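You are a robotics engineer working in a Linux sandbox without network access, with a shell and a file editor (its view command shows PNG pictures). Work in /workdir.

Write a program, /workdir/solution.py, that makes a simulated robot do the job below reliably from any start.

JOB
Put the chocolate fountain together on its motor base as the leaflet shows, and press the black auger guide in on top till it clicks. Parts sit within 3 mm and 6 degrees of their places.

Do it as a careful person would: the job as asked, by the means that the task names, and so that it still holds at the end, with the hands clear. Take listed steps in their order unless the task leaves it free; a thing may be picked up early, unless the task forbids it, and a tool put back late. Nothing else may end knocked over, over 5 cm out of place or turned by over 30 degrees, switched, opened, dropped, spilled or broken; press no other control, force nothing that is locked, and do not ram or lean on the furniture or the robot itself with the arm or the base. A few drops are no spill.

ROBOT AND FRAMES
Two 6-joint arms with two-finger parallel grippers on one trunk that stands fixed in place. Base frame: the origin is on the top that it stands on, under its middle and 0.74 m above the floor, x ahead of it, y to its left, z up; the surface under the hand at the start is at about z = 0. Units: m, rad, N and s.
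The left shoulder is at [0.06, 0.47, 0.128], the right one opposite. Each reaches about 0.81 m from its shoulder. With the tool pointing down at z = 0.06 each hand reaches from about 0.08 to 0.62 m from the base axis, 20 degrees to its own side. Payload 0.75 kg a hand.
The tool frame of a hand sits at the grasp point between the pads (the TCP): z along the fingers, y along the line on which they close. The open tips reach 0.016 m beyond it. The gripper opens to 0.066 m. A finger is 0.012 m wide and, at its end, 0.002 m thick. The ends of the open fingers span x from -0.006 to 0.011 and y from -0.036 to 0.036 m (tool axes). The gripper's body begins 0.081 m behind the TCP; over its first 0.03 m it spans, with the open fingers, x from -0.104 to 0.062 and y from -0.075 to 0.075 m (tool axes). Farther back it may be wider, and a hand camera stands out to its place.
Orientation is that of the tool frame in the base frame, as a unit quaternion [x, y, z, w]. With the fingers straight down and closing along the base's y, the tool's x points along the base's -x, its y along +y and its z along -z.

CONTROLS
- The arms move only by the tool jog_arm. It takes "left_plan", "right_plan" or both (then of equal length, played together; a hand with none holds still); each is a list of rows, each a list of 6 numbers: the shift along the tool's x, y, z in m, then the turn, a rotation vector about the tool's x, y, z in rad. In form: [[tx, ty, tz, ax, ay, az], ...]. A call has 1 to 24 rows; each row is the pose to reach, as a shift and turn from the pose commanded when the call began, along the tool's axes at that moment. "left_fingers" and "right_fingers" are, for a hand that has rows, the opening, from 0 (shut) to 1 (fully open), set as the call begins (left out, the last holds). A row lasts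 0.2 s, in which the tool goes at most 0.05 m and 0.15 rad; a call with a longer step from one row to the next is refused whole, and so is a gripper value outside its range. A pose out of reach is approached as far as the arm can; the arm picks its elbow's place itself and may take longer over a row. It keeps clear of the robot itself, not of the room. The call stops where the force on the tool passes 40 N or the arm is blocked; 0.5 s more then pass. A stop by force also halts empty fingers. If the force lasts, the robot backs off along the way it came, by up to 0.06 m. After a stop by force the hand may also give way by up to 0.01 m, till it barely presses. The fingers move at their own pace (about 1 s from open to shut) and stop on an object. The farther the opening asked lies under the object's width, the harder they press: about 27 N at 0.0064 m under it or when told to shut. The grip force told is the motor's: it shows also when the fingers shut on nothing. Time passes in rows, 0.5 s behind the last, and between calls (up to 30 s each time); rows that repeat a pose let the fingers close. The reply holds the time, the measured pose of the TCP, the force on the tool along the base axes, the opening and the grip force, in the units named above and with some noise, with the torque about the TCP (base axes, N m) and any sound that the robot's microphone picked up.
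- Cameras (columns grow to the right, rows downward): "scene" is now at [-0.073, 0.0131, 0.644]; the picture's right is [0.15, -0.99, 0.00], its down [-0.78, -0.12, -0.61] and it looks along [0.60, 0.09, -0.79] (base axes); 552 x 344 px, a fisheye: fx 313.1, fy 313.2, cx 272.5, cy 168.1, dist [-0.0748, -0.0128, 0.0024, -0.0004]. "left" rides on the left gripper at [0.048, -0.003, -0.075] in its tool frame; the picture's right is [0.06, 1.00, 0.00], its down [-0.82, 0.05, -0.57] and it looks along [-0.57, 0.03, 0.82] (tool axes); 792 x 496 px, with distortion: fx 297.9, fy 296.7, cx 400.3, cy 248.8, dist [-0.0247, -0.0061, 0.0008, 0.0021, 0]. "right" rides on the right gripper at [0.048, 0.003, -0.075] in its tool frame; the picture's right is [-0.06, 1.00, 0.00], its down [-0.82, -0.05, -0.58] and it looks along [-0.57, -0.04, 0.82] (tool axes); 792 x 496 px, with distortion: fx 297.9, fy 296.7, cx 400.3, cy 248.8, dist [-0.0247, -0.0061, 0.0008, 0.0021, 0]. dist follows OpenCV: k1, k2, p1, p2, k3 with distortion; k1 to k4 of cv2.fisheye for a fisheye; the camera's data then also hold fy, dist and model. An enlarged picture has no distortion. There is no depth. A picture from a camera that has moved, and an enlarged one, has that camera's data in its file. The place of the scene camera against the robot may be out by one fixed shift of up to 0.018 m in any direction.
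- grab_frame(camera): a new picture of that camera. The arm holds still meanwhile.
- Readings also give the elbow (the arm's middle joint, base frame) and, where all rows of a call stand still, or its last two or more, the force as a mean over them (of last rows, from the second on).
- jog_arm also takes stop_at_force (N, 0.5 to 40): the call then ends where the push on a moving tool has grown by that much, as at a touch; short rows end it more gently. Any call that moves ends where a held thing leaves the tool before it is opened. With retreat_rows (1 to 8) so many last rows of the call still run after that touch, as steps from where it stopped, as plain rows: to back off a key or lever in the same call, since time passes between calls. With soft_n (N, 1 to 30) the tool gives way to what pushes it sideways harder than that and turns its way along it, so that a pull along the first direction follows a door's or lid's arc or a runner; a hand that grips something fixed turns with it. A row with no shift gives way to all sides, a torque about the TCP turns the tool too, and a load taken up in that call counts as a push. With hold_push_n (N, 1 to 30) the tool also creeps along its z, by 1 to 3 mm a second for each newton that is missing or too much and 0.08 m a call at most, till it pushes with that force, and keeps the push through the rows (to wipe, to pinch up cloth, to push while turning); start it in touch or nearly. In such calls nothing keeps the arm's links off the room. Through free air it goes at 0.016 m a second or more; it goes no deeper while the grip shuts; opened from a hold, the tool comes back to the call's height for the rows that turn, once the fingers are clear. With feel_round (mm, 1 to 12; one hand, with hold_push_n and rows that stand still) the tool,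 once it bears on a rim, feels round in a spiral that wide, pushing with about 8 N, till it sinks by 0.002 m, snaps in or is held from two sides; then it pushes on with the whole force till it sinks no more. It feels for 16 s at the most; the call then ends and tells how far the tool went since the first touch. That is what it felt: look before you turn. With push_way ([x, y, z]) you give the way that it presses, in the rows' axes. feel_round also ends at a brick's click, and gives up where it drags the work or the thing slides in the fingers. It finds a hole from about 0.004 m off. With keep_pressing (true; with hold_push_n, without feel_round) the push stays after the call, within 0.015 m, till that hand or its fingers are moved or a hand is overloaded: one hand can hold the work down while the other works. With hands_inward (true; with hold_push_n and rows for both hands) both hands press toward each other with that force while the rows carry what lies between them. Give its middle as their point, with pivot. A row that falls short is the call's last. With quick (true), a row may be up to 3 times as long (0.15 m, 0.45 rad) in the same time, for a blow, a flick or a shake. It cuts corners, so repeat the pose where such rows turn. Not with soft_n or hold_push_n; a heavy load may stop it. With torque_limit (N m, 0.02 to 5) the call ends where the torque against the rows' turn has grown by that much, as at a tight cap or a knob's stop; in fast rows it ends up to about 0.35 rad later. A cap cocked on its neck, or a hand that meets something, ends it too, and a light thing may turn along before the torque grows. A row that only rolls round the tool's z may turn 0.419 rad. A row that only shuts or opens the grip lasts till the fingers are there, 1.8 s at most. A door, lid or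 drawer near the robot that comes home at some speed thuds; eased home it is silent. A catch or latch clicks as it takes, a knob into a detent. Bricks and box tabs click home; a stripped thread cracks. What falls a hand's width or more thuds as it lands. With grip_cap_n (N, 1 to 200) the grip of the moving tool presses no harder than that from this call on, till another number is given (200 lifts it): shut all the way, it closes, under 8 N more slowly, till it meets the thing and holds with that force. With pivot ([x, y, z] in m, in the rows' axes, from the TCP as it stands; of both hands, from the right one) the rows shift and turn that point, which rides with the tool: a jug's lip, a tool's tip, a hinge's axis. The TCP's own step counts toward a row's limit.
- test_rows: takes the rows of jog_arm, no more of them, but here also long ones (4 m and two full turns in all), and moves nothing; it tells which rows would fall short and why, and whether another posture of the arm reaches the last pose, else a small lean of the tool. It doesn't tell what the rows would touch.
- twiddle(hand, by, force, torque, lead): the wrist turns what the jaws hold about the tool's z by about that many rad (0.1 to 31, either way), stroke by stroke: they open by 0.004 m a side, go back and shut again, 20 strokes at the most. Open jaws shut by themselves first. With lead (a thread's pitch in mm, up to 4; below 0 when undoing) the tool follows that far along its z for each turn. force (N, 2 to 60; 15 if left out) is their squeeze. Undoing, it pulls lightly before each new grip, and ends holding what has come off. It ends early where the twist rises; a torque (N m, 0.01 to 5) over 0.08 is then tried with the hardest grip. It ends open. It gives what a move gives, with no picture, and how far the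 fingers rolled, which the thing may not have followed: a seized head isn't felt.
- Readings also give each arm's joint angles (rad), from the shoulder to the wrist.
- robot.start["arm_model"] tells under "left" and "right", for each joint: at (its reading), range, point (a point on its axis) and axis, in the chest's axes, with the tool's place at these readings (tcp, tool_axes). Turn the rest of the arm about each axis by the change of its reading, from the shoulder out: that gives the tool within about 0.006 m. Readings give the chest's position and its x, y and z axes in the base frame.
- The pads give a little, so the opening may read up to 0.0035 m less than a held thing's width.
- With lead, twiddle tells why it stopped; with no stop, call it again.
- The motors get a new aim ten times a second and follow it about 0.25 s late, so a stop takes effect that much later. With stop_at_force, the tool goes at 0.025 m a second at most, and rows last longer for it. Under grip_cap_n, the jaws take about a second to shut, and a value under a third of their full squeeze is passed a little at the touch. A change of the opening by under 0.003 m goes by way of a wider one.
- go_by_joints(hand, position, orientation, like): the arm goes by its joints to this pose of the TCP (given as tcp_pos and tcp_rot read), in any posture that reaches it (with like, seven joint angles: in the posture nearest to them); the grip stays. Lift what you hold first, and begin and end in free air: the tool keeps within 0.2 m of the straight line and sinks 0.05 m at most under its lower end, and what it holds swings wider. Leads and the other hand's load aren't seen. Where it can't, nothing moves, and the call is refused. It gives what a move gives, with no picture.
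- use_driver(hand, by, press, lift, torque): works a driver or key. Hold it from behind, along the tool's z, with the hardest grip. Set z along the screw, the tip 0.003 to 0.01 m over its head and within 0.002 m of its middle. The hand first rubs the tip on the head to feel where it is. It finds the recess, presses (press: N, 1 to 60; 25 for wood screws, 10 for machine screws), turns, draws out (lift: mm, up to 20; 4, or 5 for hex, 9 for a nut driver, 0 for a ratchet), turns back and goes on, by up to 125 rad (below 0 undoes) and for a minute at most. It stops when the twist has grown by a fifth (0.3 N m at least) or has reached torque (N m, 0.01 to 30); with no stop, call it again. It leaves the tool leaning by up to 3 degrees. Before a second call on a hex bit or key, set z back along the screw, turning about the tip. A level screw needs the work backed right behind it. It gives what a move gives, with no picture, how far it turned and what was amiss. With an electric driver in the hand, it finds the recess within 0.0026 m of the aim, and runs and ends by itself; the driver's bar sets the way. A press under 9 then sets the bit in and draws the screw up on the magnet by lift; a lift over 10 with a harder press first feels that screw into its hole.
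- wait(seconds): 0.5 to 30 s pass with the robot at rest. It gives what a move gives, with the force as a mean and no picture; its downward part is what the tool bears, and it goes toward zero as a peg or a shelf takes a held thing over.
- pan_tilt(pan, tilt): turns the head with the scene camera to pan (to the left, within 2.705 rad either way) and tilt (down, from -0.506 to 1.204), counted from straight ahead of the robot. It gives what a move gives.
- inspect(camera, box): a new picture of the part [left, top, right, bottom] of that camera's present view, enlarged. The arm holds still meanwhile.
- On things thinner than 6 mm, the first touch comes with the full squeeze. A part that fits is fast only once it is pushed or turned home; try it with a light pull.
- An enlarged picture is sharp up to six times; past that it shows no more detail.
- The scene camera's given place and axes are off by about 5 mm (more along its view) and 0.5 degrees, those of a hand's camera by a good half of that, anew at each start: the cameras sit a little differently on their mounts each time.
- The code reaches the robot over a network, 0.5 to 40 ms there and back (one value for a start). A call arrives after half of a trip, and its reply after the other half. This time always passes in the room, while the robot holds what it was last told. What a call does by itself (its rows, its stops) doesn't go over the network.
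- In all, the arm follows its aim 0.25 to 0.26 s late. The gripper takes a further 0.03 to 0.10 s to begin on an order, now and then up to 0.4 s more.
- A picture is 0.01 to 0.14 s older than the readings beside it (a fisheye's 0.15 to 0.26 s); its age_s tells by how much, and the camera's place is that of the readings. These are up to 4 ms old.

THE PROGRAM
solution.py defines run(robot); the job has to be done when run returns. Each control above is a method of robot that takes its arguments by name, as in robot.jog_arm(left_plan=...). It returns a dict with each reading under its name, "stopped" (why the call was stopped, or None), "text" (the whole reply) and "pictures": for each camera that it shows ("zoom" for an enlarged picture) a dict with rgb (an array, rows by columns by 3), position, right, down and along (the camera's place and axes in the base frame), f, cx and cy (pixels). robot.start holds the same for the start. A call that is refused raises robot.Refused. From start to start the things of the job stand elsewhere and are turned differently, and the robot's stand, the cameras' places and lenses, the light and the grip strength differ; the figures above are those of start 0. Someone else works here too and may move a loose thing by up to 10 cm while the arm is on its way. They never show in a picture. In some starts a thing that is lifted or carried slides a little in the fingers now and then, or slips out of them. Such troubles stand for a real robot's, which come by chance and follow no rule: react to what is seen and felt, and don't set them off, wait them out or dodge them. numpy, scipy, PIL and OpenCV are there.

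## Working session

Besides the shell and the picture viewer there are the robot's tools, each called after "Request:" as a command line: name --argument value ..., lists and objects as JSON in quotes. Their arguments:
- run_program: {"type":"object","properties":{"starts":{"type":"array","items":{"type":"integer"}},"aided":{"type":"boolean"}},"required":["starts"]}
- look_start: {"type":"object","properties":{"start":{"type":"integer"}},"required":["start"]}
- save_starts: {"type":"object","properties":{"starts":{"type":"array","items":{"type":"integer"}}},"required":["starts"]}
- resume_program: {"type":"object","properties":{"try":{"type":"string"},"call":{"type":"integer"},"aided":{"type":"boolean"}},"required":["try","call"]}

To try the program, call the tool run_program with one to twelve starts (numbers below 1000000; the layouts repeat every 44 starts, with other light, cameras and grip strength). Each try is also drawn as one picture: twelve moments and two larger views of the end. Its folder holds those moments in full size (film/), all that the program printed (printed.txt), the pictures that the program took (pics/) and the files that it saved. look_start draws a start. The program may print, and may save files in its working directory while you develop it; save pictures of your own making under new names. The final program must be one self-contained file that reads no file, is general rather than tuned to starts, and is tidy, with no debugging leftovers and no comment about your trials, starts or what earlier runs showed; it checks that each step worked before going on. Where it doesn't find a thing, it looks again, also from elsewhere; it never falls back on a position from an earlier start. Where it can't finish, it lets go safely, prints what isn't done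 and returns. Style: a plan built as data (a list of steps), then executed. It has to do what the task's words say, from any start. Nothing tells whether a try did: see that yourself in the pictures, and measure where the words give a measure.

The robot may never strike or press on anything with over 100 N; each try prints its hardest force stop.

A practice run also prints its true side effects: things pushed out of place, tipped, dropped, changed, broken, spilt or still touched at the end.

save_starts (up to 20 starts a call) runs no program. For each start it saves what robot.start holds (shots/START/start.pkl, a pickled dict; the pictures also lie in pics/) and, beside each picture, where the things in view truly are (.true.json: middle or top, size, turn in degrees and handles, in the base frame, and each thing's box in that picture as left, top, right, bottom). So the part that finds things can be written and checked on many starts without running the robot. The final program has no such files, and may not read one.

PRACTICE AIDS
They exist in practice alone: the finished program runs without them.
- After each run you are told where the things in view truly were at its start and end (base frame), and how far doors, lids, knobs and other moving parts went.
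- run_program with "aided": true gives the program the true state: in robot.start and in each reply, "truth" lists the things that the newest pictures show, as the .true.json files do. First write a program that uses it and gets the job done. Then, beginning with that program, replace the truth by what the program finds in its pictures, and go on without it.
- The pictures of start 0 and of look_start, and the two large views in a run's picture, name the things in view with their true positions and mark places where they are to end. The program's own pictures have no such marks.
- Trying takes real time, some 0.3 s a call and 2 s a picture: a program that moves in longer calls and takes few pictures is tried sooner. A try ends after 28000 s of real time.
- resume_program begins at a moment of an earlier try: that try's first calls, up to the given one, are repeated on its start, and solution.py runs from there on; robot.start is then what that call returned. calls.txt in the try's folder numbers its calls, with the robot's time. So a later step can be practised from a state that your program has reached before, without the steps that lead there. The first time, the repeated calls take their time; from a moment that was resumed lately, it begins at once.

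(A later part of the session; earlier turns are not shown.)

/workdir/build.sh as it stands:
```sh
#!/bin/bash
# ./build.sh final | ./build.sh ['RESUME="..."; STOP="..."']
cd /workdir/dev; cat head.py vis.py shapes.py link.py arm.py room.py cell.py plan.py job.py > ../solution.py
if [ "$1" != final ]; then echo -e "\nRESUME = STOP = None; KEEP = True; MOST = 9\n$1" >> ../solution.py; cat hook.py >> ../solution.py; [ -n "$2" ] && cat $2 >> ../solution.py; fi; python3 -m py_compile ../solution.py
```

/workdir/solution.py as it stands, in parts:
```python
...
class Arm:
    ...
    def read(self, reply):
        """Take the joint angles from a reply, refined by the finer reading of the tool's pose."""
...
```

```bash
cd /workdir; d=$(ls -d runs/* | tail -1); echo $d; cut -c1-200 $d/dbg.txt | grep -e ' move ' -e TEXT -e TROUBLE -e STOPPED -e 'travel miss' -e ===== | head -40
```

```text
runs/063_start34
c402 ===== small tier state_402 real 1s cpu 0s {'left': '[-1 6 -2 38 -17 11]', 'right': '[9 5 -19 -31 44 14]'}
c406 move small tier 0.29 left [-1.66 0.72 0.93 0.00 1.21 -0.00] [-0.95 0.09 1.30 -0.05 1.48 0.19] [0 0 60] lean 16
c407   left travel miss [4.1 -2.1 18.4 -29.6 4.0] F [1.5 13.1 -1.5] gap [66.0]
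c412 TEXT the left forearm leant on something, up to 5 N
c416 TEXT left hand out of reach, approached as far as the arm can: row 1 (row 1: the arm would meet the robot's body; short by 0.018 m and 0.035 rad)
c417 TROUBLE Trouble: the left arm didn't get there: it fell short.
c417 ===== again state_417 real 28s cpu 4s {'left': '[-1 14 -1 50 -11 18]', 'right': '[10 3 -11 -31 48 7]'}
c420   left travel miss [1.7 -1.8 -10.8 -6.3 33.0] F [4.8 -0.1 2.9] gap [66.0]
c429 move small tier 1.27 left [-1.56 0.72 0.97 -0.35 1.20 0.98] [-0.94 -0.01 1.45 -0.08 1.28 0.20] [0 0 60] lean 24
c430   left travel miss [12.0 -6.5 27.7 -54.1 -1.0] F [0.2 7.5 -0.5] gap [66.0]
c452   left travel miss [-0.8 1.1 -11.5 17.2 15.5] F [5.1 -6.1 3.2] gap [45.3]
c478   left travel miss [-0.9 0.8 -6.2 5.6 17.5] F [5.0 -0.2 3.1] gap [65.1]
c481 ===== crown state_481 real 163s cpu 13s {'left': '[-1 13 -6 44 -4 21]', 'right': '[10 2 -8 -31 47 7]'}
```

```bash
cd /workdir; mkdir -p dev/old10; cp dev/{head,vis,shapes,link,arm,room,cell,plan,job}.py dev/old10/; ./build.sh 'MOST=4; KEEP=False'
```

```text
(no output)
```

Request:
run_program --starts '[176,177,178,179,180,181,182,183,184,185,186,187]' --aided true

```text
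start 176: the program ran to its end; ended at 591 s after 502 calls; force stops 0; side effects: none; picture: runs/064_start176/film.png
truly, at the start (base frame, m): fountain motor base middle [0.295, 0.151, 0.046], turned -89.0 degrees; fountain basin middle [0.399, 0.388, 0.021], turned -87.0 degrees; auger middle [0.159, 0.272, 0.083], turned -104.0 degrees; fountain column middle [0.139, 0.089, 0.074], turned -140.0 degrees; large tier middle [0.413, -0.192, 0.017], turned 14.0 degrees; medium tier middle [0.431, -0.009, 0.017], turned -101.0 degrees; small tier middle [0.166, -0.171, 0.017], turned 79.0 degrees; crown middle [0.225, -0.042, 0.011], turned -163.0 degrees; auger guide middle [0.412, 0.185, 0.017], turned -71.0 degrees; leaflet middle [0.619, 0.11, 0.133], turned -90.0 degrees; auger stand middle [0.159, 0.272, 0.015], turned -104.0 degrees; purple tea tin middle [0.345, -0.34, 0.03], turned -65.0 degrees; green tea tin middle [0.435, -0.34, 0.03], turned -92.0 degrees; red tea tin middle [0.345, -0.425, 0.03], turned -74.0 degrees; yellow tea tin middle [0.435, -0.425, 0.03], turned -101.0 degrees
truly, at the end (base frame, m): fountain motor base middle [0.295, 0.151, 0.046], turned -89.0 degrees; fountain basin middle [0.295, 0.152, 0.083], turned -132.0 degrees; auger middle [0.295, 0.151, 0.145], turned -100.0 degrees; fountain column middle [0.296, 0.152, 0.14], turned -123.0 degrees; large tier middle [0.296, 0.152, 0.124], turned 129.0 degrees; medium tier middle [0.296, 0.152, 0.15], turned -80.0 degrees; small tier middle [0.296, 0.152, 0.176], turned 100.0 degrees; crown middle [0.296, 0.152, 0.211], turned -159.0 degrees; auger guide middle [0.296, 0.152, 0.223], turned 38.0 degrees; purple tea tin middle [0.345, -0.34, 0.03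], turned -65.0 degrees; red tea tin middle [0.345, -0.425, 0.03], turned -74.0 degrees; green tea tin middle [0.435, -0.34, 0.03], turned -92.0 degrees; yellow tea tin middle [0.435, -0.425, 0.03], turned -101.0 degrees; auger stand middle [0.159, 0.272, 0.015], turned -104.0 degrees; tea scoop middle [0.245, -0.43, 0.009], turned -90.0 degrees; blue tea tin middle [0.345, -0.51, 0.03], turned -83.0 degrees
Done: all parts sit in their places, and the auger guide has clicked.

start 177: the program ran to its end; ended at 639 s after 559 calls; force stops 0; side effects: none; picture: runs/064_start177/film.png
truly, at the start (base frame, m): fountain motor base middle [0.249, 0.136, 0.046], turned -98.0 degrees; fountain basin middle [0.296, 0.355, 0.021], turned -92.0 degrees; auger middle [-0.007, 0.261, 0.083], turned -110.0 degrees; fountain column middle [0.063, 0.103, 0.074], turned 116.0 degrees; large tier middle [0.293, -0.177, 0.017], turned -101.0 degrees; medium tier middle [0.34, -0.015, 0.017], turned -90.0 degrees; small tier middle [0.137, -0.195, 0.017], turned 5.0 degrees; crown middle [0.111, -0.023, 0.011], turned 39.0 degrees; auger guide middle [0.139, 0.299, 0.017], turned -133.0 degrees; black tea tin middle [0.335, -0.51, 0.03], turned -110.0 degrees; yellow tea tin middle [0.335, -0.425, 0.03], turned -101.0 degrees; green tea tin middle [0.335, -0.34, 0.03], turned -92.0 degrees; blue tea tin middle [0.245, -0.51, 0.03], turned -83.0 degrees; red tea tin middle [0.245, -0.425, 0.03], turned -74.0 degrees; purple tea tin middle [0.245, -0.34, 0.03], turned -65.0 degrees; leaflet middle [0.519, -0.68, 0.133], turned -90.0 degrees
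truly, at the end (base frame, m): fountain motor base middle [0.249, 0.136, 0.046], turned -98.0 degrees; fountain basin middle [0.249, 0.136, 0.083], turned -137.0 degrees; fountain column middle [0.25, 0.136, 0.14], turned 142.0 degrees; large tier middle [0.25, 0.136, 0.124], turned -121.0 degrees; medium tier middle [0.25, 0.137, 0.15], turned -84.0 degrees; small tier middle [0.25, 0.136, 0.176], turned 6.0 degrees; crown middle [0.249, 0.136, 0.211], turned 38.0 degrees; auger guide middle [0.25, 0.136, 0.223], turned -150.0 degrees; green tea tin middle [0.335, -0.34, 0.03], turned -92.0 degrees; purple tea tin middle [0.245, -0.34, 0.03], turned -65.0 degrees; yellow tea tin middle [0.335, -0.425, 0.03], turned -101.0 degrees; red tea tin middle [0.245, -0.425, 0.03], turned -74.0 degrees; black tea tin middle [0.335, -0.51, 0.03], turned -110.0 degrees; blue tea tin middle [0.245, -0.51, 0.03], turned -83.0 degrees; tea scoop middle [0.145, -0.43, 0.009], turned -90.0 degrees; leaflet middle [0.517, 0.1, 0.133], turned -90.0 degrees
Trouble: the medium tier isn't where it was.
Trouble: the small tier isn't where it was.
Done: all parts sit in their places, and the auger guide has clicked.

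start 178: the program ran to its end; ended at 567 s after 497 calls; force stops 0; side effects: none; picture: runs/064_start178/film.png
truly, at the start (base frame, m): fountain motor base middle [0.37, 0.057, 0.046], turned 84.0 degrees; fountain basin middle [0.405, 0.26, 0.021], turned -90.0 degrees; auger middle [0.116, 0.252, 0.083], turned -111.0 degrees; fountain column middle [0.141, 0.023, 0.074], turned 159.0 degrees; large tier middle [0.402, -0.285, 0.017], turned -103.0 degrees; medium tier middle [0.413, -0.104, 0.017], turned -90.0 degrees; small tier middle [0.133, -0.301, 0.017], turned 97.0 degrees; crown middle [0.248, -0.166, 0.011], turned -164.0 degrees; auger guide middle [0.228, 0.014, 0.017], turned 66.0 degrees; auger stand middle [0.116, 0.252, 0.015], turned -111.0 degrees; purple tea tin middle [0.345, -0.44, 0.03], turned -65.0 degrees; leaflet middle [0.617, -0.005, 0.133], turned -90.0 degrees; green tea tin middle [0.435, -0.44, 0.03], turned -92.0 degrees; red tea tin middle [0.345, -0.525, 0.03], turned -74.0 degrees; yellow tea tin middle [0.435, -0.525, 0.03], turned -101.0 degrees; tea scoop middle [0.245, -0.53, 0.009], turned -90.0 degrees
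truly, at the end (base frame, m): fountain motor base middle [0.37, 0.057, 0.046], turned 84.0 degrees; fountain basin middle [0.371, 0.057, 0.083], turned -135.0 degrees; auger middle [0.371, 0.057, 0.145], turned -134.0 degrees; fountain column middle [0.371, 0.057, 0.14], turned -174.0 degrees; large tier middle [0.371, 0.058, 0.124], turned -62.0 degrees; medium tier middle [0.371, 0.058, 0.15], turned -84.0 degrees; small tier middle [0.371, 0.058, 0.176], turned -22.0 degrees; crown middle [0.371, 0.058, 0.211], turned -153.0 degrees; auger guide middle [0.371, 0.057, 0.223], turned 24.0 degrees; purple tea tin middle [0.345, -0.44, 0.03], turned -65.0 degrees; green tea tin middle [0.435, -0.44, 0.03], turned -92.0 degrees; red tea tin middle [0.345, -0.525, 0.03], turned -74.0 degrees; yellow tea tin middle [0.435, -0.525, 0.03], turned -101.0 degrees; tea scoop middle [0.245, -0.53, 0.009], turned -90.0 degrees; auger stand middle [0.117, 0.251, 0.015], turned -111.0 degrees; blue tea tin middle [0.345, -0.61, 0.03], turned -83.0 degrees
Done: all parts sit in their places, and the auger guide has clicked.

start 179: the program ran to its end; ended at 635 s after 570 calls; force stops 0; side effects: none; picture: runs/064_start179/film.png
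truly, at the start (base frame, m): fountain motor base middle [0.223, 0.036, 0.046], turned 176.0 degrees; fountain basin middle [0.383, 0.26, 0.021], turned -87.0 degrees; auger middle [0.164, 0.197, 0.083], turned -112.0 degrees; fountain column middle [0.381, 0.01, 0.074], turned -124.0 degrees; large tier middle [0.497, -0.316, 0.017], turned -11.0 degrees; medium tier middle [0.413, -0.122, 0.017], turned -94.0 degrees; small tier middle [0.272, -0.251, 0.017], turned 114.0 degrees; crown middle [0.041, -0.138, 0.011], turned 175.0 degrees; auger guide middle [0.269, -0.122, 0.017], turned -78.0 degrees; purple tea tin middle [0.345, -0.44, 0.03], turned -65.0 degrees; green tea tin middle [0.435, -0.44, 0.03], turned -92.0 degrees; auger stand middle [0.164, 0.197, 0.015], turned -112.0 degrees; leaflet middle [0.619, 0.01, 0.133], turned -90.0 degrees; red tea tin middle [0.345, -0.525, 0.03], turned -74.0 degrees; yellow tea tin middle [0.435, -0.525, 0.03], turned -101.0 degrees; tea scoop middle [0.245, -0.53, 0.009], turned -90.0 degrees
truly, at the end (base frame, m): fountain motor base middle [0.224, 0.036, 0.046], turned 176.0 degrees; fountain basin middle [0.224, 0.037, 0.083], turned -126.0 degrees; fountain column middle [0.224, 0.036, 0.14], turned -142.0 degrees; large tier middle [0.224, 0.037, 0.124], turned 32.0 degrees; medium tier middle [0.224, 0.036, 0.15], turned -81.0 degrees; small tier middle [0.224, 0.037, 0.176], turned 129.0 degrees; crown middle [0.224, 0.036, 0.211], turned -169.0 degrees; auger guide middle [0.224, 0.036, 0.223], turned -49.0 degrees; purple tea tin middle [0.345, -0.44, 0.03], turned -65.0 degrees; green tea tin middle [0.435, -0.44, 0.03], turned -92.0 degrees; red tea tin middle [0.345, -0.525, 0.03], turned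 -74.0 degrees; auger stand middle [0.164, 0.197, 0.015], turned -112.0 degrees; tea scoop middle [0.245, -0.53, 0.009], turned -90.0 degrees; yellow tea tin middle [0.435, -0.525, 0.03], turned -101.0 degrees; blue tea tin middle [0.345, -0.61, 0.03], turned -83.0 degrees; black tea tin middle [0.435, -0.61, 0.03], turned -110.0 degrees
Trouble: the basin isn't where it was.
Trouble: the fingers missed the auger.
Done: all parts sit in their places, and the auger guide has clicked.

start 180: the program ran to its end; ended at 528 s after 474 calls; force stops 0; side effects: none; picture: runs/064_start180/film.png
truly, at the start (base frame, m): fountain motor base middle [0.298, 0.017, 0.046], turned -105.0 degrees; fountain basin middle [0.396, 0.288, 0.021], turned -91.0 degrees; auger middle [0.114, 0.163, 0.083], turned -122.0 degrees; fountain column middle [0.223, 0.176, 0.074], turned -107.0 degrees; large tier middle [0.464, -0.312, 0.017], turned -5.0 degrees; medium tier middle [0.432, -0.145, 0.017], turned -73.0 degrees; small tier middle [0.272, -0.159, 0.017], turned -17.0 degrees; crown middle [0.118, -0.159, 0.011], turned -77.0 degrees; auger guide middle [0.147, 0.071, 0.017], turned -16.0 degrees; auger stand middle [0.114, 0.163, 0.015], turned -122.0 degrees; leaflet middle [0.619, 0.01, 0.133], turned -90.0 degrees; purple tea tin middle [0.345, -0.44, 0.03], turned -65.0 degrees; green tea tin middle [0.435, -0.44, 0.03], turned -92.0 degrees; red tea tin middle [0.345, -0.525, 0.03], turned -74.0 degrees; yellow tea tin middle [0.435, -0.525, 0.03], turned -101.0 degrees; tea scoop middle [0.245, -0.53, 0.009], turned -90.0 degrees
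truly, at the end (base frame, m): fountain motor base middle [0.298, 0.017, 0.046], turned -105.0 degrees; fountain basin middle [0.298, 0.017, 0.083], turned -123.0 degrees; fountain column middle [0.299, 0.018, 0.14], turned -122.0 degrees; large tier middle [0.299, 0.018, 0.124], turned 41.0 degrees; medium tier middle [0.299, 0.018, 0.15], turned -41.0 degrees; small tier middle [0.299, 0.018, 0.176], turned 0.0 degrees; crown middle [0.299, 0.018, 0.211], turned -60.0 degrees; auger guide middle [0.299, 0.018, 0.223], turned -29.0 degrees; purple tea tin middle [0.345, -0.44, 0.03], turned -65.0 degrees; green tea tin middle [0.435, -0.44, 0.03], turned -92.0 degrees; red tea tin middle [0.345, -0.525, 0.03], turned -74.0 degrees; yellow tea tin middle [0.435, -0.525, 0.03], turned -101.0 degrees; tea scoop middle [0.245, -0.53, 0.009], turned -90.0 degrees; blue tea tin middle [0.345, -0.61, 0.03], turned -83.0 degrees; auger stand middle [0.115, 0.162, 0.015], turned -121.0 degrees; black tea tin middle [0.435, -0.61, 0.03], turned -110.0 degrees
Done: all parts sit in their places, and the auger guide has clicked.

start 181: the program ran to its end; ended at 606 s after 536 calls; force stops 0; side effects: none; picture: runs/064_start181/film.png
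truly, at the start (base frame, m): fountain motor base middle [0.262, 0.054, 0.046], turned -89.0 degrees; fountain basin middle [0.342, 0.279, 0.021], turned -87.0 degrees; auger middle [0.121, 0.247, 0.083], turned -91.0 degrees; fountain column middle [0.012, 0.099, 0.074], turned 150.0 degrees; large tier middle [0.364, -0.261, 0.017], turned -89.0 degrees; medium tier middle [0.374, -0.108, 0.017], turned -90.0 degrees; small tier middle [0.216, -0.277, 0.017], turned 95.0 degrees; crown middle [0.073, -0.156, 0.011], turned 18.0 degrees; auger guide middle [0.178, -0.18, 0.017], turned -149.0 degrees; leaflet middle [0.569, 0.01, 0.133], turned -90.0 degrees; purple tea tin middle [0.295, -0.44, 0.03], turned -65.0 degrees; green tea tin middle [0.385, -0.44, 0.03], turned -92.0 degrees; auger stand middle [0.121, 0.247, 0.015], turned -91.0 degrees; red tea tin middle [0.295, -0.525, 0.03], turned -74.0 degrees; yellow tea tin middle [0.385, -0.525, 0.03], turned -101.0 degrees; tea scoop middle [0.195, -0.53, 0.009], turned -90.0 degrees
truly, at the end (base frame, m): fountain motor base middle [0.262, 0.054, 0.046], turned -89.0 degrees; fountain basin middle [0.263, 0.054, 0.083], turned -119.0 degrees; fountain column middle [0.263, 0.054, 0.14], turned 144.0 degrees; large tier middle [0.264, 0.055, 0.124], turned -46.0 degrees; medium tier middle [0.263, 0.055, 0.15], turned -81.0 degrees; small tier middle [0.264, 0.054, 0.176], turned -129.0 degrees; crown middle [0.263, 0.054, 0.211], turned 32.0 degrees; auger guide middle [0.263, 0.054, 0.223], turned -149.0 degrees; purple tea tin middle [0.295, -0.44, 0.03], turned -65.0 degrees; green tea tin middle [0.385, -0.44, 0.03], turned -92.0 degrees; red tea tin middle [0.295, -0.525, 0.03], turned -74.0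 degrees; yellow tea tin middle [0.385, -0.525, 0.03], turned -101.0 degrees; auger stand middle [0.123, 0.245, 0.015], turned -91.0 degrees; tea scoop middle [0.195, -0.53, 0.009], turned -90.0 degrees; blue tea tin middle [0.295, -0.61, 0.03], turned -83.0 degrees; black tea tin middle [0.385, -0.61, 0.03], turned -110.0 degrees
Trouble: the right arm didn't get there: stopped in row 8 (right hand): the held thing left the tool; the commanded pose is now the measured one.
Done: all parts sit in their places, and the auger guide has clicked.

start 182: the program ran to its end; ended at 560 s after 492 calls; force stops 0; side effects: none; picture: runs/064_start182/film.png
truly, at the start (base frame, m): fountain motor base middle [0.21, 0.09, 0.046], turned 107.0 degrees; fountain basin middle [0.344, 0.31, 0.021], turned -85.0 degrees; auger middle [0.132, 0.339, 0.083], turned -82.0 degrees; fountain column middle [0.041, 0.215, 0.074], turned 64.0 degrees; large tier middle [0.374, -0.194, 0.017], turned -3.0 degrees; medium tier middle [0.388, -0.035, 0.017], turned -97.0 degrees; small tier middle [0.042, -0.127, 0.017], turned 19.0 degrees; crown middle [0.212, -0.099, 0.011], turned -73.0 degrees; auger guide middle [0.186, 0.246, 0.017], turned -85.0 degrees; leaflet middle [0.567, 0.111, 0.133], turned -90.0 degrees; auger stand middle [0.132, 0.339, 0.015], turned -82.0 degrees; purple tea tin middle [0.295, -0.34, 0.03], turned -65.0 degrees; green tea tin middle [0.385, -0.34, 0.03], turned -92.0 degrees
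truly, at the end (base frame, m): fountain motor base middle [0.21, 0.09, 0.046], turned 107.0 degrees; fountain basin middle [0.21, 0.09, 0.083], turned -116.0 degrees; auger middle [0.21, 0.089, 0.145], turned -40.0 degrees; fountain column middle [0.209, 0.089, 0.14], turned 46.0 degrees; large tier middle [0.21, 0.089, 0.124], turned 29.0 degrees; medium tier middle [0.209, 0.09, 0.15], turned -124.0 degrees; small tier middle [0.209, 0.089, 0.176], turned 28.0 degrees; crown middle [0.209, 0.09, 0.211], turned -85.0 degrees; auger guide middle [0.209, 0.089, 0.223], turned -53.0 degrees; purple tea tin middle [0.295, -0.34, 0.03], turned -65.0 degrees; red tea tin middle [0.295, -0.425, 0.03], turned -74.0 degrees; green tea tin middle [0.385, -0.34, 0.03], turned -92.0 degrees; yellow tea tin middle [0.385, -0.425, 0.03], turned -101.0 degrees; auger stand middle [0.131, 0.34, 0.015], turned -82.0 degrees; blue tea tin middle [0.295, -0.51, 0.03], turned -83.0 degrees; tea scoop middle [0.195, -0.43, 0.009], turned -90.0 degrees
Done: all parts sit in their places, and the auger guide has clicked.

start 183: the program ran to its end; ended at 538 s after 478 calls; force stops 0; side effects: none; picture: runs/064_start183/film.png
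truly, at the start (base frame, m): fountain motor base middle [0.183, -0.067, 0.046], turned -163.0 degrees; fountain basin middle [0.381, 0.229, 0.021], turned -91.0 degrees; auger middle [0.177, 0.242, 0.083], turned -57.0 degrees; fountain column middle [0.186, 0.117, 0.074], turned -132.0 degrees; large tier middle [0.409, -0.3, 0.017], turned 104.0 degrees; medium tier middle [0.441, -0.107, 0.017], turned -82.0 degrees; small tier middle [0.176, -0.337, 0.017], turned -1.0 degrees; crown middle [0.047, -0.156, 0.011], turned -88.0 degrees; auger guide middle [0.227, -0.236, 0.017], turned 101.0 degrees; purple tea tin middle [0.345, -0.44, 0.03], turned -65.0 degrees; red tea tin middle [0.345, -0.525, 0.03], turned -74.0 degrees; green tea tin middle [0.435, -0.44, 0.03], turned -92.0 degrees; tea scoop middle [0.245, -0.53, 0.009], turned -90.0 degrees; yellow tea tin middle [0.435, -0.525, 0.03], turned -101.0 degrees; blue tea tin middle [0.345, -0.61, 0.03], turned -83.0 degrees; auger stand middle [0.177, 0.242, 0.015], turned -57.0 degrees
truly, at the end (base frame, m): fountain motor base middle [0.183, -0.067, 0.046], turned -163.0 degrees; fountain basin middle [0.184, -0.067, 0.083], turned -136.0 degrees; fountain column middle [0.184, -0.067, 0.14], turned -134.0 degrees; large tier middle [0.184, -0.067, 0.124], turned 147.0 degrees; medium tier middle [0.184, -0.067, 0.15], turned -37.0 degrees; small tier middle [0.184, -0.066, 0.176], turned -2.0 degrees; crown middle [0.184, -0.067, 0.211], turned 105.0 degrees; auger guide middle [0.184, -0.067, 0.223], turned 159.0 degrees; purple tea tin middle [0.345, -0.44, 0.03], turned -65.0 degrees; red tea tin middle [0.345, -0.525, 0.03], turned -74.0 degrees; green tea tin middle [0.435, -0.44, 0.03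], turned -92.0 degrees; tea scoop middle [0.245, -0.53, 0.009], turned -90.0 degrees; auger stand middle [0.179, 0.241, 0.015], turned -56.0 degrees; yellow tea tin middle [0.435, -0.525, 0.03], turned -101.0 degrees; blue tea tin middle [0.345, -0.61, 0.03], turned -83.0 degrees; black tea tin middle [0.435, -0.61, 0.03], turned -110.0 degrees
Done: all parts sit in their places, and the auger guide has clicked.

start 184: the program ran to its end; ended at 590 s after 509 calls; force stops 0; side effects: none; picture: runs/064_start184/film.png
truly, at the start (base frame, m): fountain motor base middle [0.063, 0.178, 0.046], turned 99.0 degrees; fountain basin middle [0.334, 0.347, 0.021], turned 86.0 degrees; auger middle [0.132, 0.33, 0.083], turned -80.0 degrees; fountain column middle [0.376, 0.076, 0.074], turned -113.0 degrees; large tier middle [0.369, -0.234, 0.017], turned -77.0 degrees; medium tier middle [0.383, -0.064, 0.017], turned -96.0 degrees; small tier middle [0.238, -0.052, 0.017], turned -41.0 degrees; crown middle [0.199, -0.181, 0.011], turned -6.0 degrees; auger guide middle [0.12, -0.025, 0.017], turned 103.0 degrees; leaflet middle [0.569, 0.06, 0.133], turned -90.0 degrees; auger stand middle [0.132, 0.33, 0.015], turned -80.0 degrees; green tea tin middle [0.385, -0.39, 0.03], turned -92.0 degrees; purple tea tin middle [0.295, -0.39, 0.03], turned -65.0 degrees
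truly, at the end (base frame, m): fountain motor base middle [0.063, 0.178, 0.046], turned 99.0 degrees; fountain basin middle [0.062, 0.178, 0.083], turned 71.0 degrees; auger middle [0.063, 0.178, 0.145], turned 175.0 degrees; fountain column middle [0.062, 0.178, 0.14], turned -141.0 degrees; large tier middle [0.062, 0.178, 0.124], turned 101.0 degrees; medium tier middle [0.062, 0.178, 0.15], turned 142.0 degrees; small tier middle [0.061, 0.178, 0.176], turned -118.0 degrees; crown middle [0.062, 0.178, 0.211], turned -107.0 degrees; auger guide middle [0.062, 0.178, 0.223], turned 71.0 degrees; purple tea tin middle [0.295, -0.39, 0.03], turned -65.0 degrees; auger stand middle [0.131, 0.33, 0.015], turned -80.0 degrees; green tea tin middle [0.385, -0.39, 0.03], turned -92.0 degrees; red tea tin middle [0.295, -0.475, 0.03], turned -74.0 degrees; yellow tea tin middle [0.385, -0.475, 0.03], turned -101.0 degrees; tea scoop middle [0.195, -0.48, 0.009], turned -90.0 degrees; blue tea tin middle [0.295, -0.56, 0.03], turned -83.0 degrees
Done: all parts sit in their places, and the auger guide has clicked.

start 185: the program ran to its end; ended at 594 s after 524 calls; force stops 0; side effects: none; picture: runs/064_start185/film.png
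truly, at the start (base frame, m): fountain motor base middle [0.168, 0.032, 0.046], turned -96.0 degrees; fountain basin middle [0.348, 0.282, 0.021], turned -91.0 degrees; auger middle [0.126, 0.325, 0.083], turned -60.0 degrees; fountain column middle [0.175, 0.203, 0.074], turned -7.0 degrees; large tier middle [0.457, -0.244, 0.017], turned 178.0 degrees; medium tier middle [0.373, 0.016, 0.017], turned -104.0 degrees; small tier middle [0.101, -0.153, 0.017], turned 99.0 degrees; crown middle [0.265, -0.182, 0.011], turned 152.0 degrees; auger guide middle [0.389, 0.135, 0.017], turned 74.0 degrees; leaflet middle [0.569, 0.06, 0.133], turned -90.0 degrees; auger stand middle [0.126, 0.325, 0.015], turned -60.0 degrees; purple tea tin middle [0.295, -0.39, 0.03], turned -65.0 degrees; green tea tin middle [0.385, -0.39, 0.03], turned -92.0 degrees; red tea tin middle [0.295, -0.475, 0.03], turned -74.0 degrees; yellow tea tin middle [0.385, -0.475, 0.03], turned -101.0 degrees
truly, at the end (base frame, m): fountain motor base middle [0.168, 0.032, 0.046], turned -96.0 degrees; fountain basin middle [0.168, 0.032, 0.083], turned -106.0 degrees; auger middle [0.168, 0.032, 0.145], turned -41.0 degrees; fountain column middle [0.168, 0.032, 0.14], turned 5.0 degrees; large tier middle [0.168, 0.032, 0.124], turned -150.0 degrees; medium tier middle [0.169, 0.032, 0.15], turned -115.0 degrees; small tier middle [0.169, 0.032, 0.176], turned 147.0 degrees; crown middle [0.168, 0.032, 0.211], turned -143.0 degrees; auger guide middle [0.168, 0.032, 0.223], turned 18.0 degrees; purple tea tin middle [0.295, -0.39, 0.03], turned -65.0 degrees; green tea tin middle [0.385, -0.39, 0.03], turned -92.0 degrees; red tea tin middle [0.295, -0.475, 0.03], turned -74.0 degrees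; yellow tea tin middle [0.385, -0.475, 0.03], turned -101.0 degrees; auger stand middle [0.126, 0.324, 0.015], turned -60.0 degrees; tea scoop middle [0.195, -0.48, 0.009], turned -90.0 degrees; blue tea tin middle [0.295, -0.56, 0.03], turned -83.0 degrees
Done: all parts sit in their places, and the auger guide has clicked.

start 186: the program ran to its end; ended at 628 s after 531 calls; force stops 0; side effects: none; picture: runs/064_start186/film.png
truly, at the start (base frame, m): fountain motor base middle [0.274, 0.168, 0.046], turned 104.0 degrees; fountain basin middle [0.333, 0.434, 0.021], turned -3.0 degrees; auger middle [0.155, 0.361, 0.083], turned -111.0 degrees; fountain column middle [0.062, 0.303, 0.074], turned 54.0 degrees; large tier middle [0.366, -0.239, 0.017], turned -170.0 degrees; medium tier middle [0.363, -0.015, 0.017], turned -95.0 degrees; small tier middle [0.167, -0.264, 0.017], turned -115.0 degrees; crown middle [0.213, 0.017, 0.011], turned -166.0 degrees; auger guide middle [0.133, 0.163, 0.017], turned 94.0 degrees; leaflet middle [0.569, 0.06, 0.133], turned -90.0 degrees; auger stand middle [0.155, 0.361, 0.015], turned -111.0 degrees; purple tea tin middle [0.295, -0.39, 0.03], turned -65.0 degrees; green tea tin middle [0.385, -0.39, 0.03], turned -92.0 degrees
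truly, at the end (base frame, m): fountain motor base middle [0.274, 0.168, 0.046], turned 104.0 degrees; fountain basin middle [0.275, 0.168, 0.083], turned -48.0 degrees; fountain column middle [0.275, 0.169, 0.14], turned -175.0 degrees; large tier middle [0.275, 0.169, 0.124], turned -41.0 degrees; medium tier middle [0.275, 0.169, 0.15], turned -133.0 degrees; small tier middle [0.275, 0.168, 0.176], turned 127.0 degrees; crown middle [0.275, 0.169, 0.211], turned -140.0 degrees; auger guide middle [0.275, 0.169, 0.223], turned 29.0 degrees; purple tea tin middle [0.295, -0.39, 0.03], turned -65.0 degrees; green tea tin middle [0.385, -0.39, 0.03], turned -92.0 degrees; auger stand middle [0.153, 0.361, 0.015], turned -111.0 degrees; red tea tin middle [0.295, -0.475, 0.03], turned -74.0 degrees; yellow tea tin middle [0.385, -0.475, 0.03], turned -101.0 degrees; tea scoop middle [0.195, -0.48, 0.009], turned -90.0 degrees; blue tea tin middle [0.295, -0.56, 0.03], turned -83.0 degrees; black tea tin middle [0.385, -0.56, 0.03], turned -110.0 degrees
Trouble: the right arm didn't get there: stopped in row 8 (right hand): the held thing left the tool; the commanded pose is now the measured one.
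Done: all parts sit in their places, and the auger guide has clicked.

start 187: the program ran to its end; ended at 648 s after 544 calls; force stops 0; side effects: none; picture: runs/064_start187/film.png
truly, at the start (base frame, m): fountain motor base middle [0.329, 0.114, 0.046], turned -89.0 degrees; fountain basin middle [0.394, 0.386, 0.021], turned -98.0 degrees; auger middle [0.152, 0.309, 0.083], turned -75.0 degrees; fountain column middle [0.462, 0.204, 0.074], turned 148.0 degrees; large tier middle [0.41, -0.195, 0.017], turned 10.0 degrees; medium tier middle [0.359, -0.026, 0.017], turned -86.0 degrees; small tier middle [0.19, -0.284, 0.017], turned -7.0 degrees; crown middle [0.152, -0.057, 0.011], turned 2.0 degrees; auger guide middle [0.222, -0.034, 0.017], turned -57.0 degrees; purple tea tin middle [0.345, -0.34, 0.03], turned -65.0 degrees; green tea tin middle [0.435, -0.34, 0.03], turned -92.0 degrees; auger stand middle [0.152, 0.309, 0.015], turned -75.0 degrees; leaflet middle [0.619, 0.11, 0.133], turned -90.0 degrees; red tea tin middle [0.345, -0.425, 0.03], turned -74.0 degrees; yellow tea tin middle [0.435, -0.425, 0.03], turned -101.0 degrees; tea scoop middle [0.245, -0.43, 0.009], turned -90.0 degrees
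truly, at the end (base frame, m): fountain motor base middle [0.329, 0.114, 0.046], turned -89.0 degrees; fountain basin middle [0.33, 0.114, 0.083], turned -141.0 degrees; auger middle [0.33, 0.114, 0.145], turned -28.0 degrees; fountain column middle [0.33, 0.115, 0.14], turned 129.0 degrees; large tier middle [0.331, 0.115, 0.124], turned 15.0 degrees; medium tier middle [0.33, 0.116, 0.15], turned -143.0 degrees; small tier middle [0.33, 0.115, 0.176], turned 156.0 degrees; crown middle [0.33, 0.115, 0.211], turned 38.0 degrees; auger guide middle [0.33, 0.115, 0.223], turned -21.0 degrees; purple tea tin middle [0.345, -0.34, 0.03], turned -65.0 degrees; red tea tin middle [0.345, -0.425, 0.03], turned -74.0 degrees; green tea tin middle [0.435, -0.34, 0.03], turned -92.0 degrees; yellow tea tin middle [0.435, -0.425, 0.03], turned -101.0 degrees; tea scoop middle [0.245, -0.43, 0.009], turned -90.0 degrees; blue tea tin middle [0.345, -0.51, 0.03], turned -83.0 degrees; auger stand middle [0.152, 0.31, 0.015], turned -75.0 degrees
Trouble: the large tier isn't where it was.
Done: all parts sit in their places, and the auger guide has clicked.
```

```bash
cd /workdir; ./sum.py 064 | grep -v -e 'heard: snap' -e ' END ' -e 'Done: all' -e 'TROUBLE' | cut -c1-290
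```

```text
064_start176 basin L p1 0.57 0.4/-0.9/8 | auger R p1 0.62 0.5/0.4/1 | colum L p3 0.57 0.5/0.8/2 | large R p2f1 0.69 0.6/-0.6/5 | mediu L p1 0.73 0.4/0.1/3 | small L p1 0.73 0.4/0.2/2 | crown L p1 0.68 0.1/-0.1/6 | guide L p1 0.55 0.2/0.2/4
064_start177 basin L p1 0.59 0.6/-0.9/8 | auger R p1 0.60 0.6/0.5/0 | colum L p3 0.62 0.4/0.7/2 | large L p2 0.60 0.1/0.3/4 | mediu L p0 0.23  | again R p2f1 0.65 0.7/0.1/7 | small L p0 0.10  | again L p1 0.73 0.2/0.1/2 | crown L p1 0.63 0.5/-0.1/4 | guide L p1 0.54 0.1/0.3/4
      c36 MOVED leaflet [0.519, -0.68, 0.133] [0.517, 0.1, 0.133] tilt 0
      c384 MOVED small tier [0.137, -0.195, 0.017] [0.188, -0.124, 0.017] tilt 0
064_start178 basin L p1 0.51 0.8/-1.1/12 | auger R p1 0.53 0.5/0.4/2 | colum L p3 0.52 0.2/0.8/2 | large R p2 0.44 1.1/-0.4/2 | mediu R p2 0.45 0.3/0.2/6 | small R p1 0.58 0.2/0.2/5 | crown L p1 0.59 0.2/-0.2/8 | guide L p1 0.50 0.3/0.2/5
064_start179 basin L p0 0.11  | again L p1 0.56 0.6/-1.2/6 | auger R p0 0.61  | again L p1 0.58 0.4/0.6/2 | colum L p3 0.64 0.2/0.5/4 | large R p2 0.52 0.6/-0.4/4 | mediu R p2 0.59 0.4/0.2/5 | small R p1 0.71 0.4/0.1/4 | crown L p1 0.62 0.6/-0.2/6 | guide R p1 0.45 0.1/0.1/7
      c31 MOVED fountain basin [0.383, 0.26, 0.021] [0.416, 0.32, 0.021] tilt 0
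      c133 MOVED auger [0.164, 0.197, 0.083] [0.165, 0.202, 0.083] tilt 5
      c135 MOVED auger [0.165, 0.202, 0.083] [0.164, 0.197, 0.083] tilt 0
      c250 MOVED auger [0.222, 0.038, 0.145] [0.223, 0.033, 0.145] tilt 2
      c263 MOVED auger [0.223, 0.038, 0.145] [0.224, 0.034, 0.145] tilt 2
      c406 MOVED medium tier [0.226, 0.041, 0.151] [0.224, 0.037, 0.15] tilt 0
064_start180 basin L p1 0.60 0.4/-1.3/9 | auger R p1 0.61 0.6/0.5/0 | colum R p3 0.57 0.7/1.1/1 | large R p1 0.66 0.6/-0.1/3 | mediu R p2 0.71 0.4/0.2/2 | small R p1 0.71 0.4/0.2/4 | crown L p1 0.63 0.3/-0.1/3 | guide L p1 0.54 0.3/0.1/3
064_start181 basin L p1 0.55 0.5/-1.3/10 | auger R p1 0.56 0.4/0.5/1 | colum L p3 0.55 0.5/0.8/1 | large R p0 0.67  | again R p2 0.56 0.4/-0.3/6 | mediu R p2 0.64 0.3/0.2/5 | small R p1 0.66 0.4/0.2/3 | crown L p1 0.57 0.4/-0.1/8 | guide L p1 0.55 0.4/0.2/3
      c234 STOPPED jog_arm stopped in row 8 (right hand): the held thing left the tool
064_start182 basin L p1 0.58 0.6/-1.0/8 | auger L p1 0.52 0.6/0.7/2 | colum R p3 0.55 0.7/1.0/2 | large R p1 0.62 0.4/-0.4/5 | mediu L p1 0.71 0.9/0.1/7 | small L p1 0.70 0.4/0.2/2 | crown L p1 0.66 0.4/-0.1/6 | guide L p1 0.49 0.2/0.3/5
064_start183 basin L p1 0.43 0.1/-1.1/3 | auger L p1 0.54 0.4/0.7/2 | colum R p3 0.62 0.2/0.9/4 | large R p1 0.61 0.3/0.2/3 | mediu R p1 0.70 0.5/0.1/4 | small R p1 0.69 0.6/0.1/3 | crown R p1 0.64 0.2/-0.2/4 | guide R p1 0.57 0.2/0.1/9
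      c74 MOVED fountain basin [0.184, -0.07, 0.092] [0.184, -0.067, 0.083] tilt 0
064_start184 basin L p1 0.54 1.1/-0.2/7 | auger L p1 0.59 0.7/0.4/2 | colum L p3 0.63 0.1/0.1/4 | large R p1 0.60 0.2/-0.3/4 | mediu L p1 0.70 0.4/0.1/2 | small L p1 0.68 0.7/0.1/2 | crown L p1 0.59 0.5/-0.3/4 | guide L p1 0.54 0.1/0.3/10
064_start185 basin L p2f1 0.61 1.6/-0.3/5 | auger L p1 0.55 0.5/0.9/5 | colum R p3 0.59 0.4/1.2/2 | large R p1 0.68 0.6/-0.3/3 | mediu L p2 0.73 0.6/0.0/3 | small R p1 0.73 0.1/0.1/4 | crown R p1 0.68 0.4/-0.1/1 | guide L p1 0.57 0.3/0.2/6
064_start186 basin L p1 0.53 0.5/-1.0/9 | auger L p1 0.56 0.4/0.4/1 | colum L p3 0.55 0.3/0.4/1 | large R p2 0.62 0.7/-0.5/1 | mediu L p1 0.66 0.4/0.0/4 | small R p0 0.83  | again R p2f1 0.72 0.3/0.2/3 | crown L p1 0.59 0.1/-0.1/5 | guide L p1 0.50 0.3/0.2/6
      c329 MOVED medium tier [0.275, 0.169, 0.152] [0.275, 0.169, 0.15] tilt 0
      c354 STOPPED jog_arm stopped in row 8 (right hand): the held thing left the tool
064_start187 basin L p1 0.56 0.3/-1.1/9 | auger L p1 0.60 0.6/0.5/1 | colum L p3 0.57 0.5/0.7/2 | large R p0 0.13  | again L p2f1 0.57 0.4/0.2/4 | mediu R p1 0.67 0.8/0.0/9 | small R p2f1 0.73 0.5/0.2/3 | crown L p1 0.65 0.1/-0.1/6 | guide L p1 0.51 0.4/0.2/6
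      c211 MOVED auger [0.328, 0.116, 0.145] [0.331, 0.113, 0.145] tilt 1
      c236 MOVED large tier [0.41, -0.195, 0.017] [0.314, -0.209, 0.017] tilt 0
      c318 MOVED fountain column [0.332, 0.111, 0.141] [0.329, 0.115, 0.14] tilt 0
      c318 MOVED large tier [0.332, 0.111, 0.125] [0.33, 0.115, 0.124] tilt 0
```

```bash
cd /workdir && cat build.sh && ./build.sh final && wc solution.py && awk 'length>120' solution.py | head; python -c "import ast;ast.parse(open('solution.py').read())"; grep -n "dbg\|open(\|truth\|DEBUG" solution.py | head -30
```

```text
#!/bin/bash
# ./build.sh final | ./build.sh ['RESUME="..."; STOP="..."']
cd /workdir/dev; cat head.py vis.py shapes.py link.py arm.py room.py cell.py plan.py job.py > ../solution.py
if [ "$1" != final ]; then echo -e "\nRESUME = STOP = None; KEEP = True; MOST = 9\n$1" >> ../solution.py; cat hook.py >> ../solution.py; [ -n "$2" ] && cat $2 >> ../solution.py; fi; python3 -m py_compile ../solution.py
 1858 11571 94055 solution.py
```

```bash
cd /workdir; ls; ls tries 2>/dev/null | tail
```

```text
051 unaided (dev/old9) 30-41: 11/12; 34 failed: small tier moved to (-0.008,-0.125), fingers don't get round it
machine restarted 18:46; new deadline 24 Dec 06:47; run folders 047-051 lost
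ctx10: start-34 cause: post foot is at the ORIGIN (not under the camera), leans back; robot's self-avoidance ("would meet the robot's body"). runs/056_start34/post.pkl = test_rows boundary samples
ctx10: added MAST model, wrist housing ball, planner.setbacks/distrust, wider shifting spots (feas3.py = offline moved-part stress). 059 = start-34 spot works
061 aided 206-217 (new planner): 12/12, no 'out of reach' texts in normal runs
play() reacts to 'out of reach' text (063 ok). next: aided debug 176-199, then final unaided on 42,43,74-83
__pycache__
build.sh
dev
exp.py
last.sh
mont.py
pics
rng.py
runs
shots
solution.py
start0
sum.py
v
```

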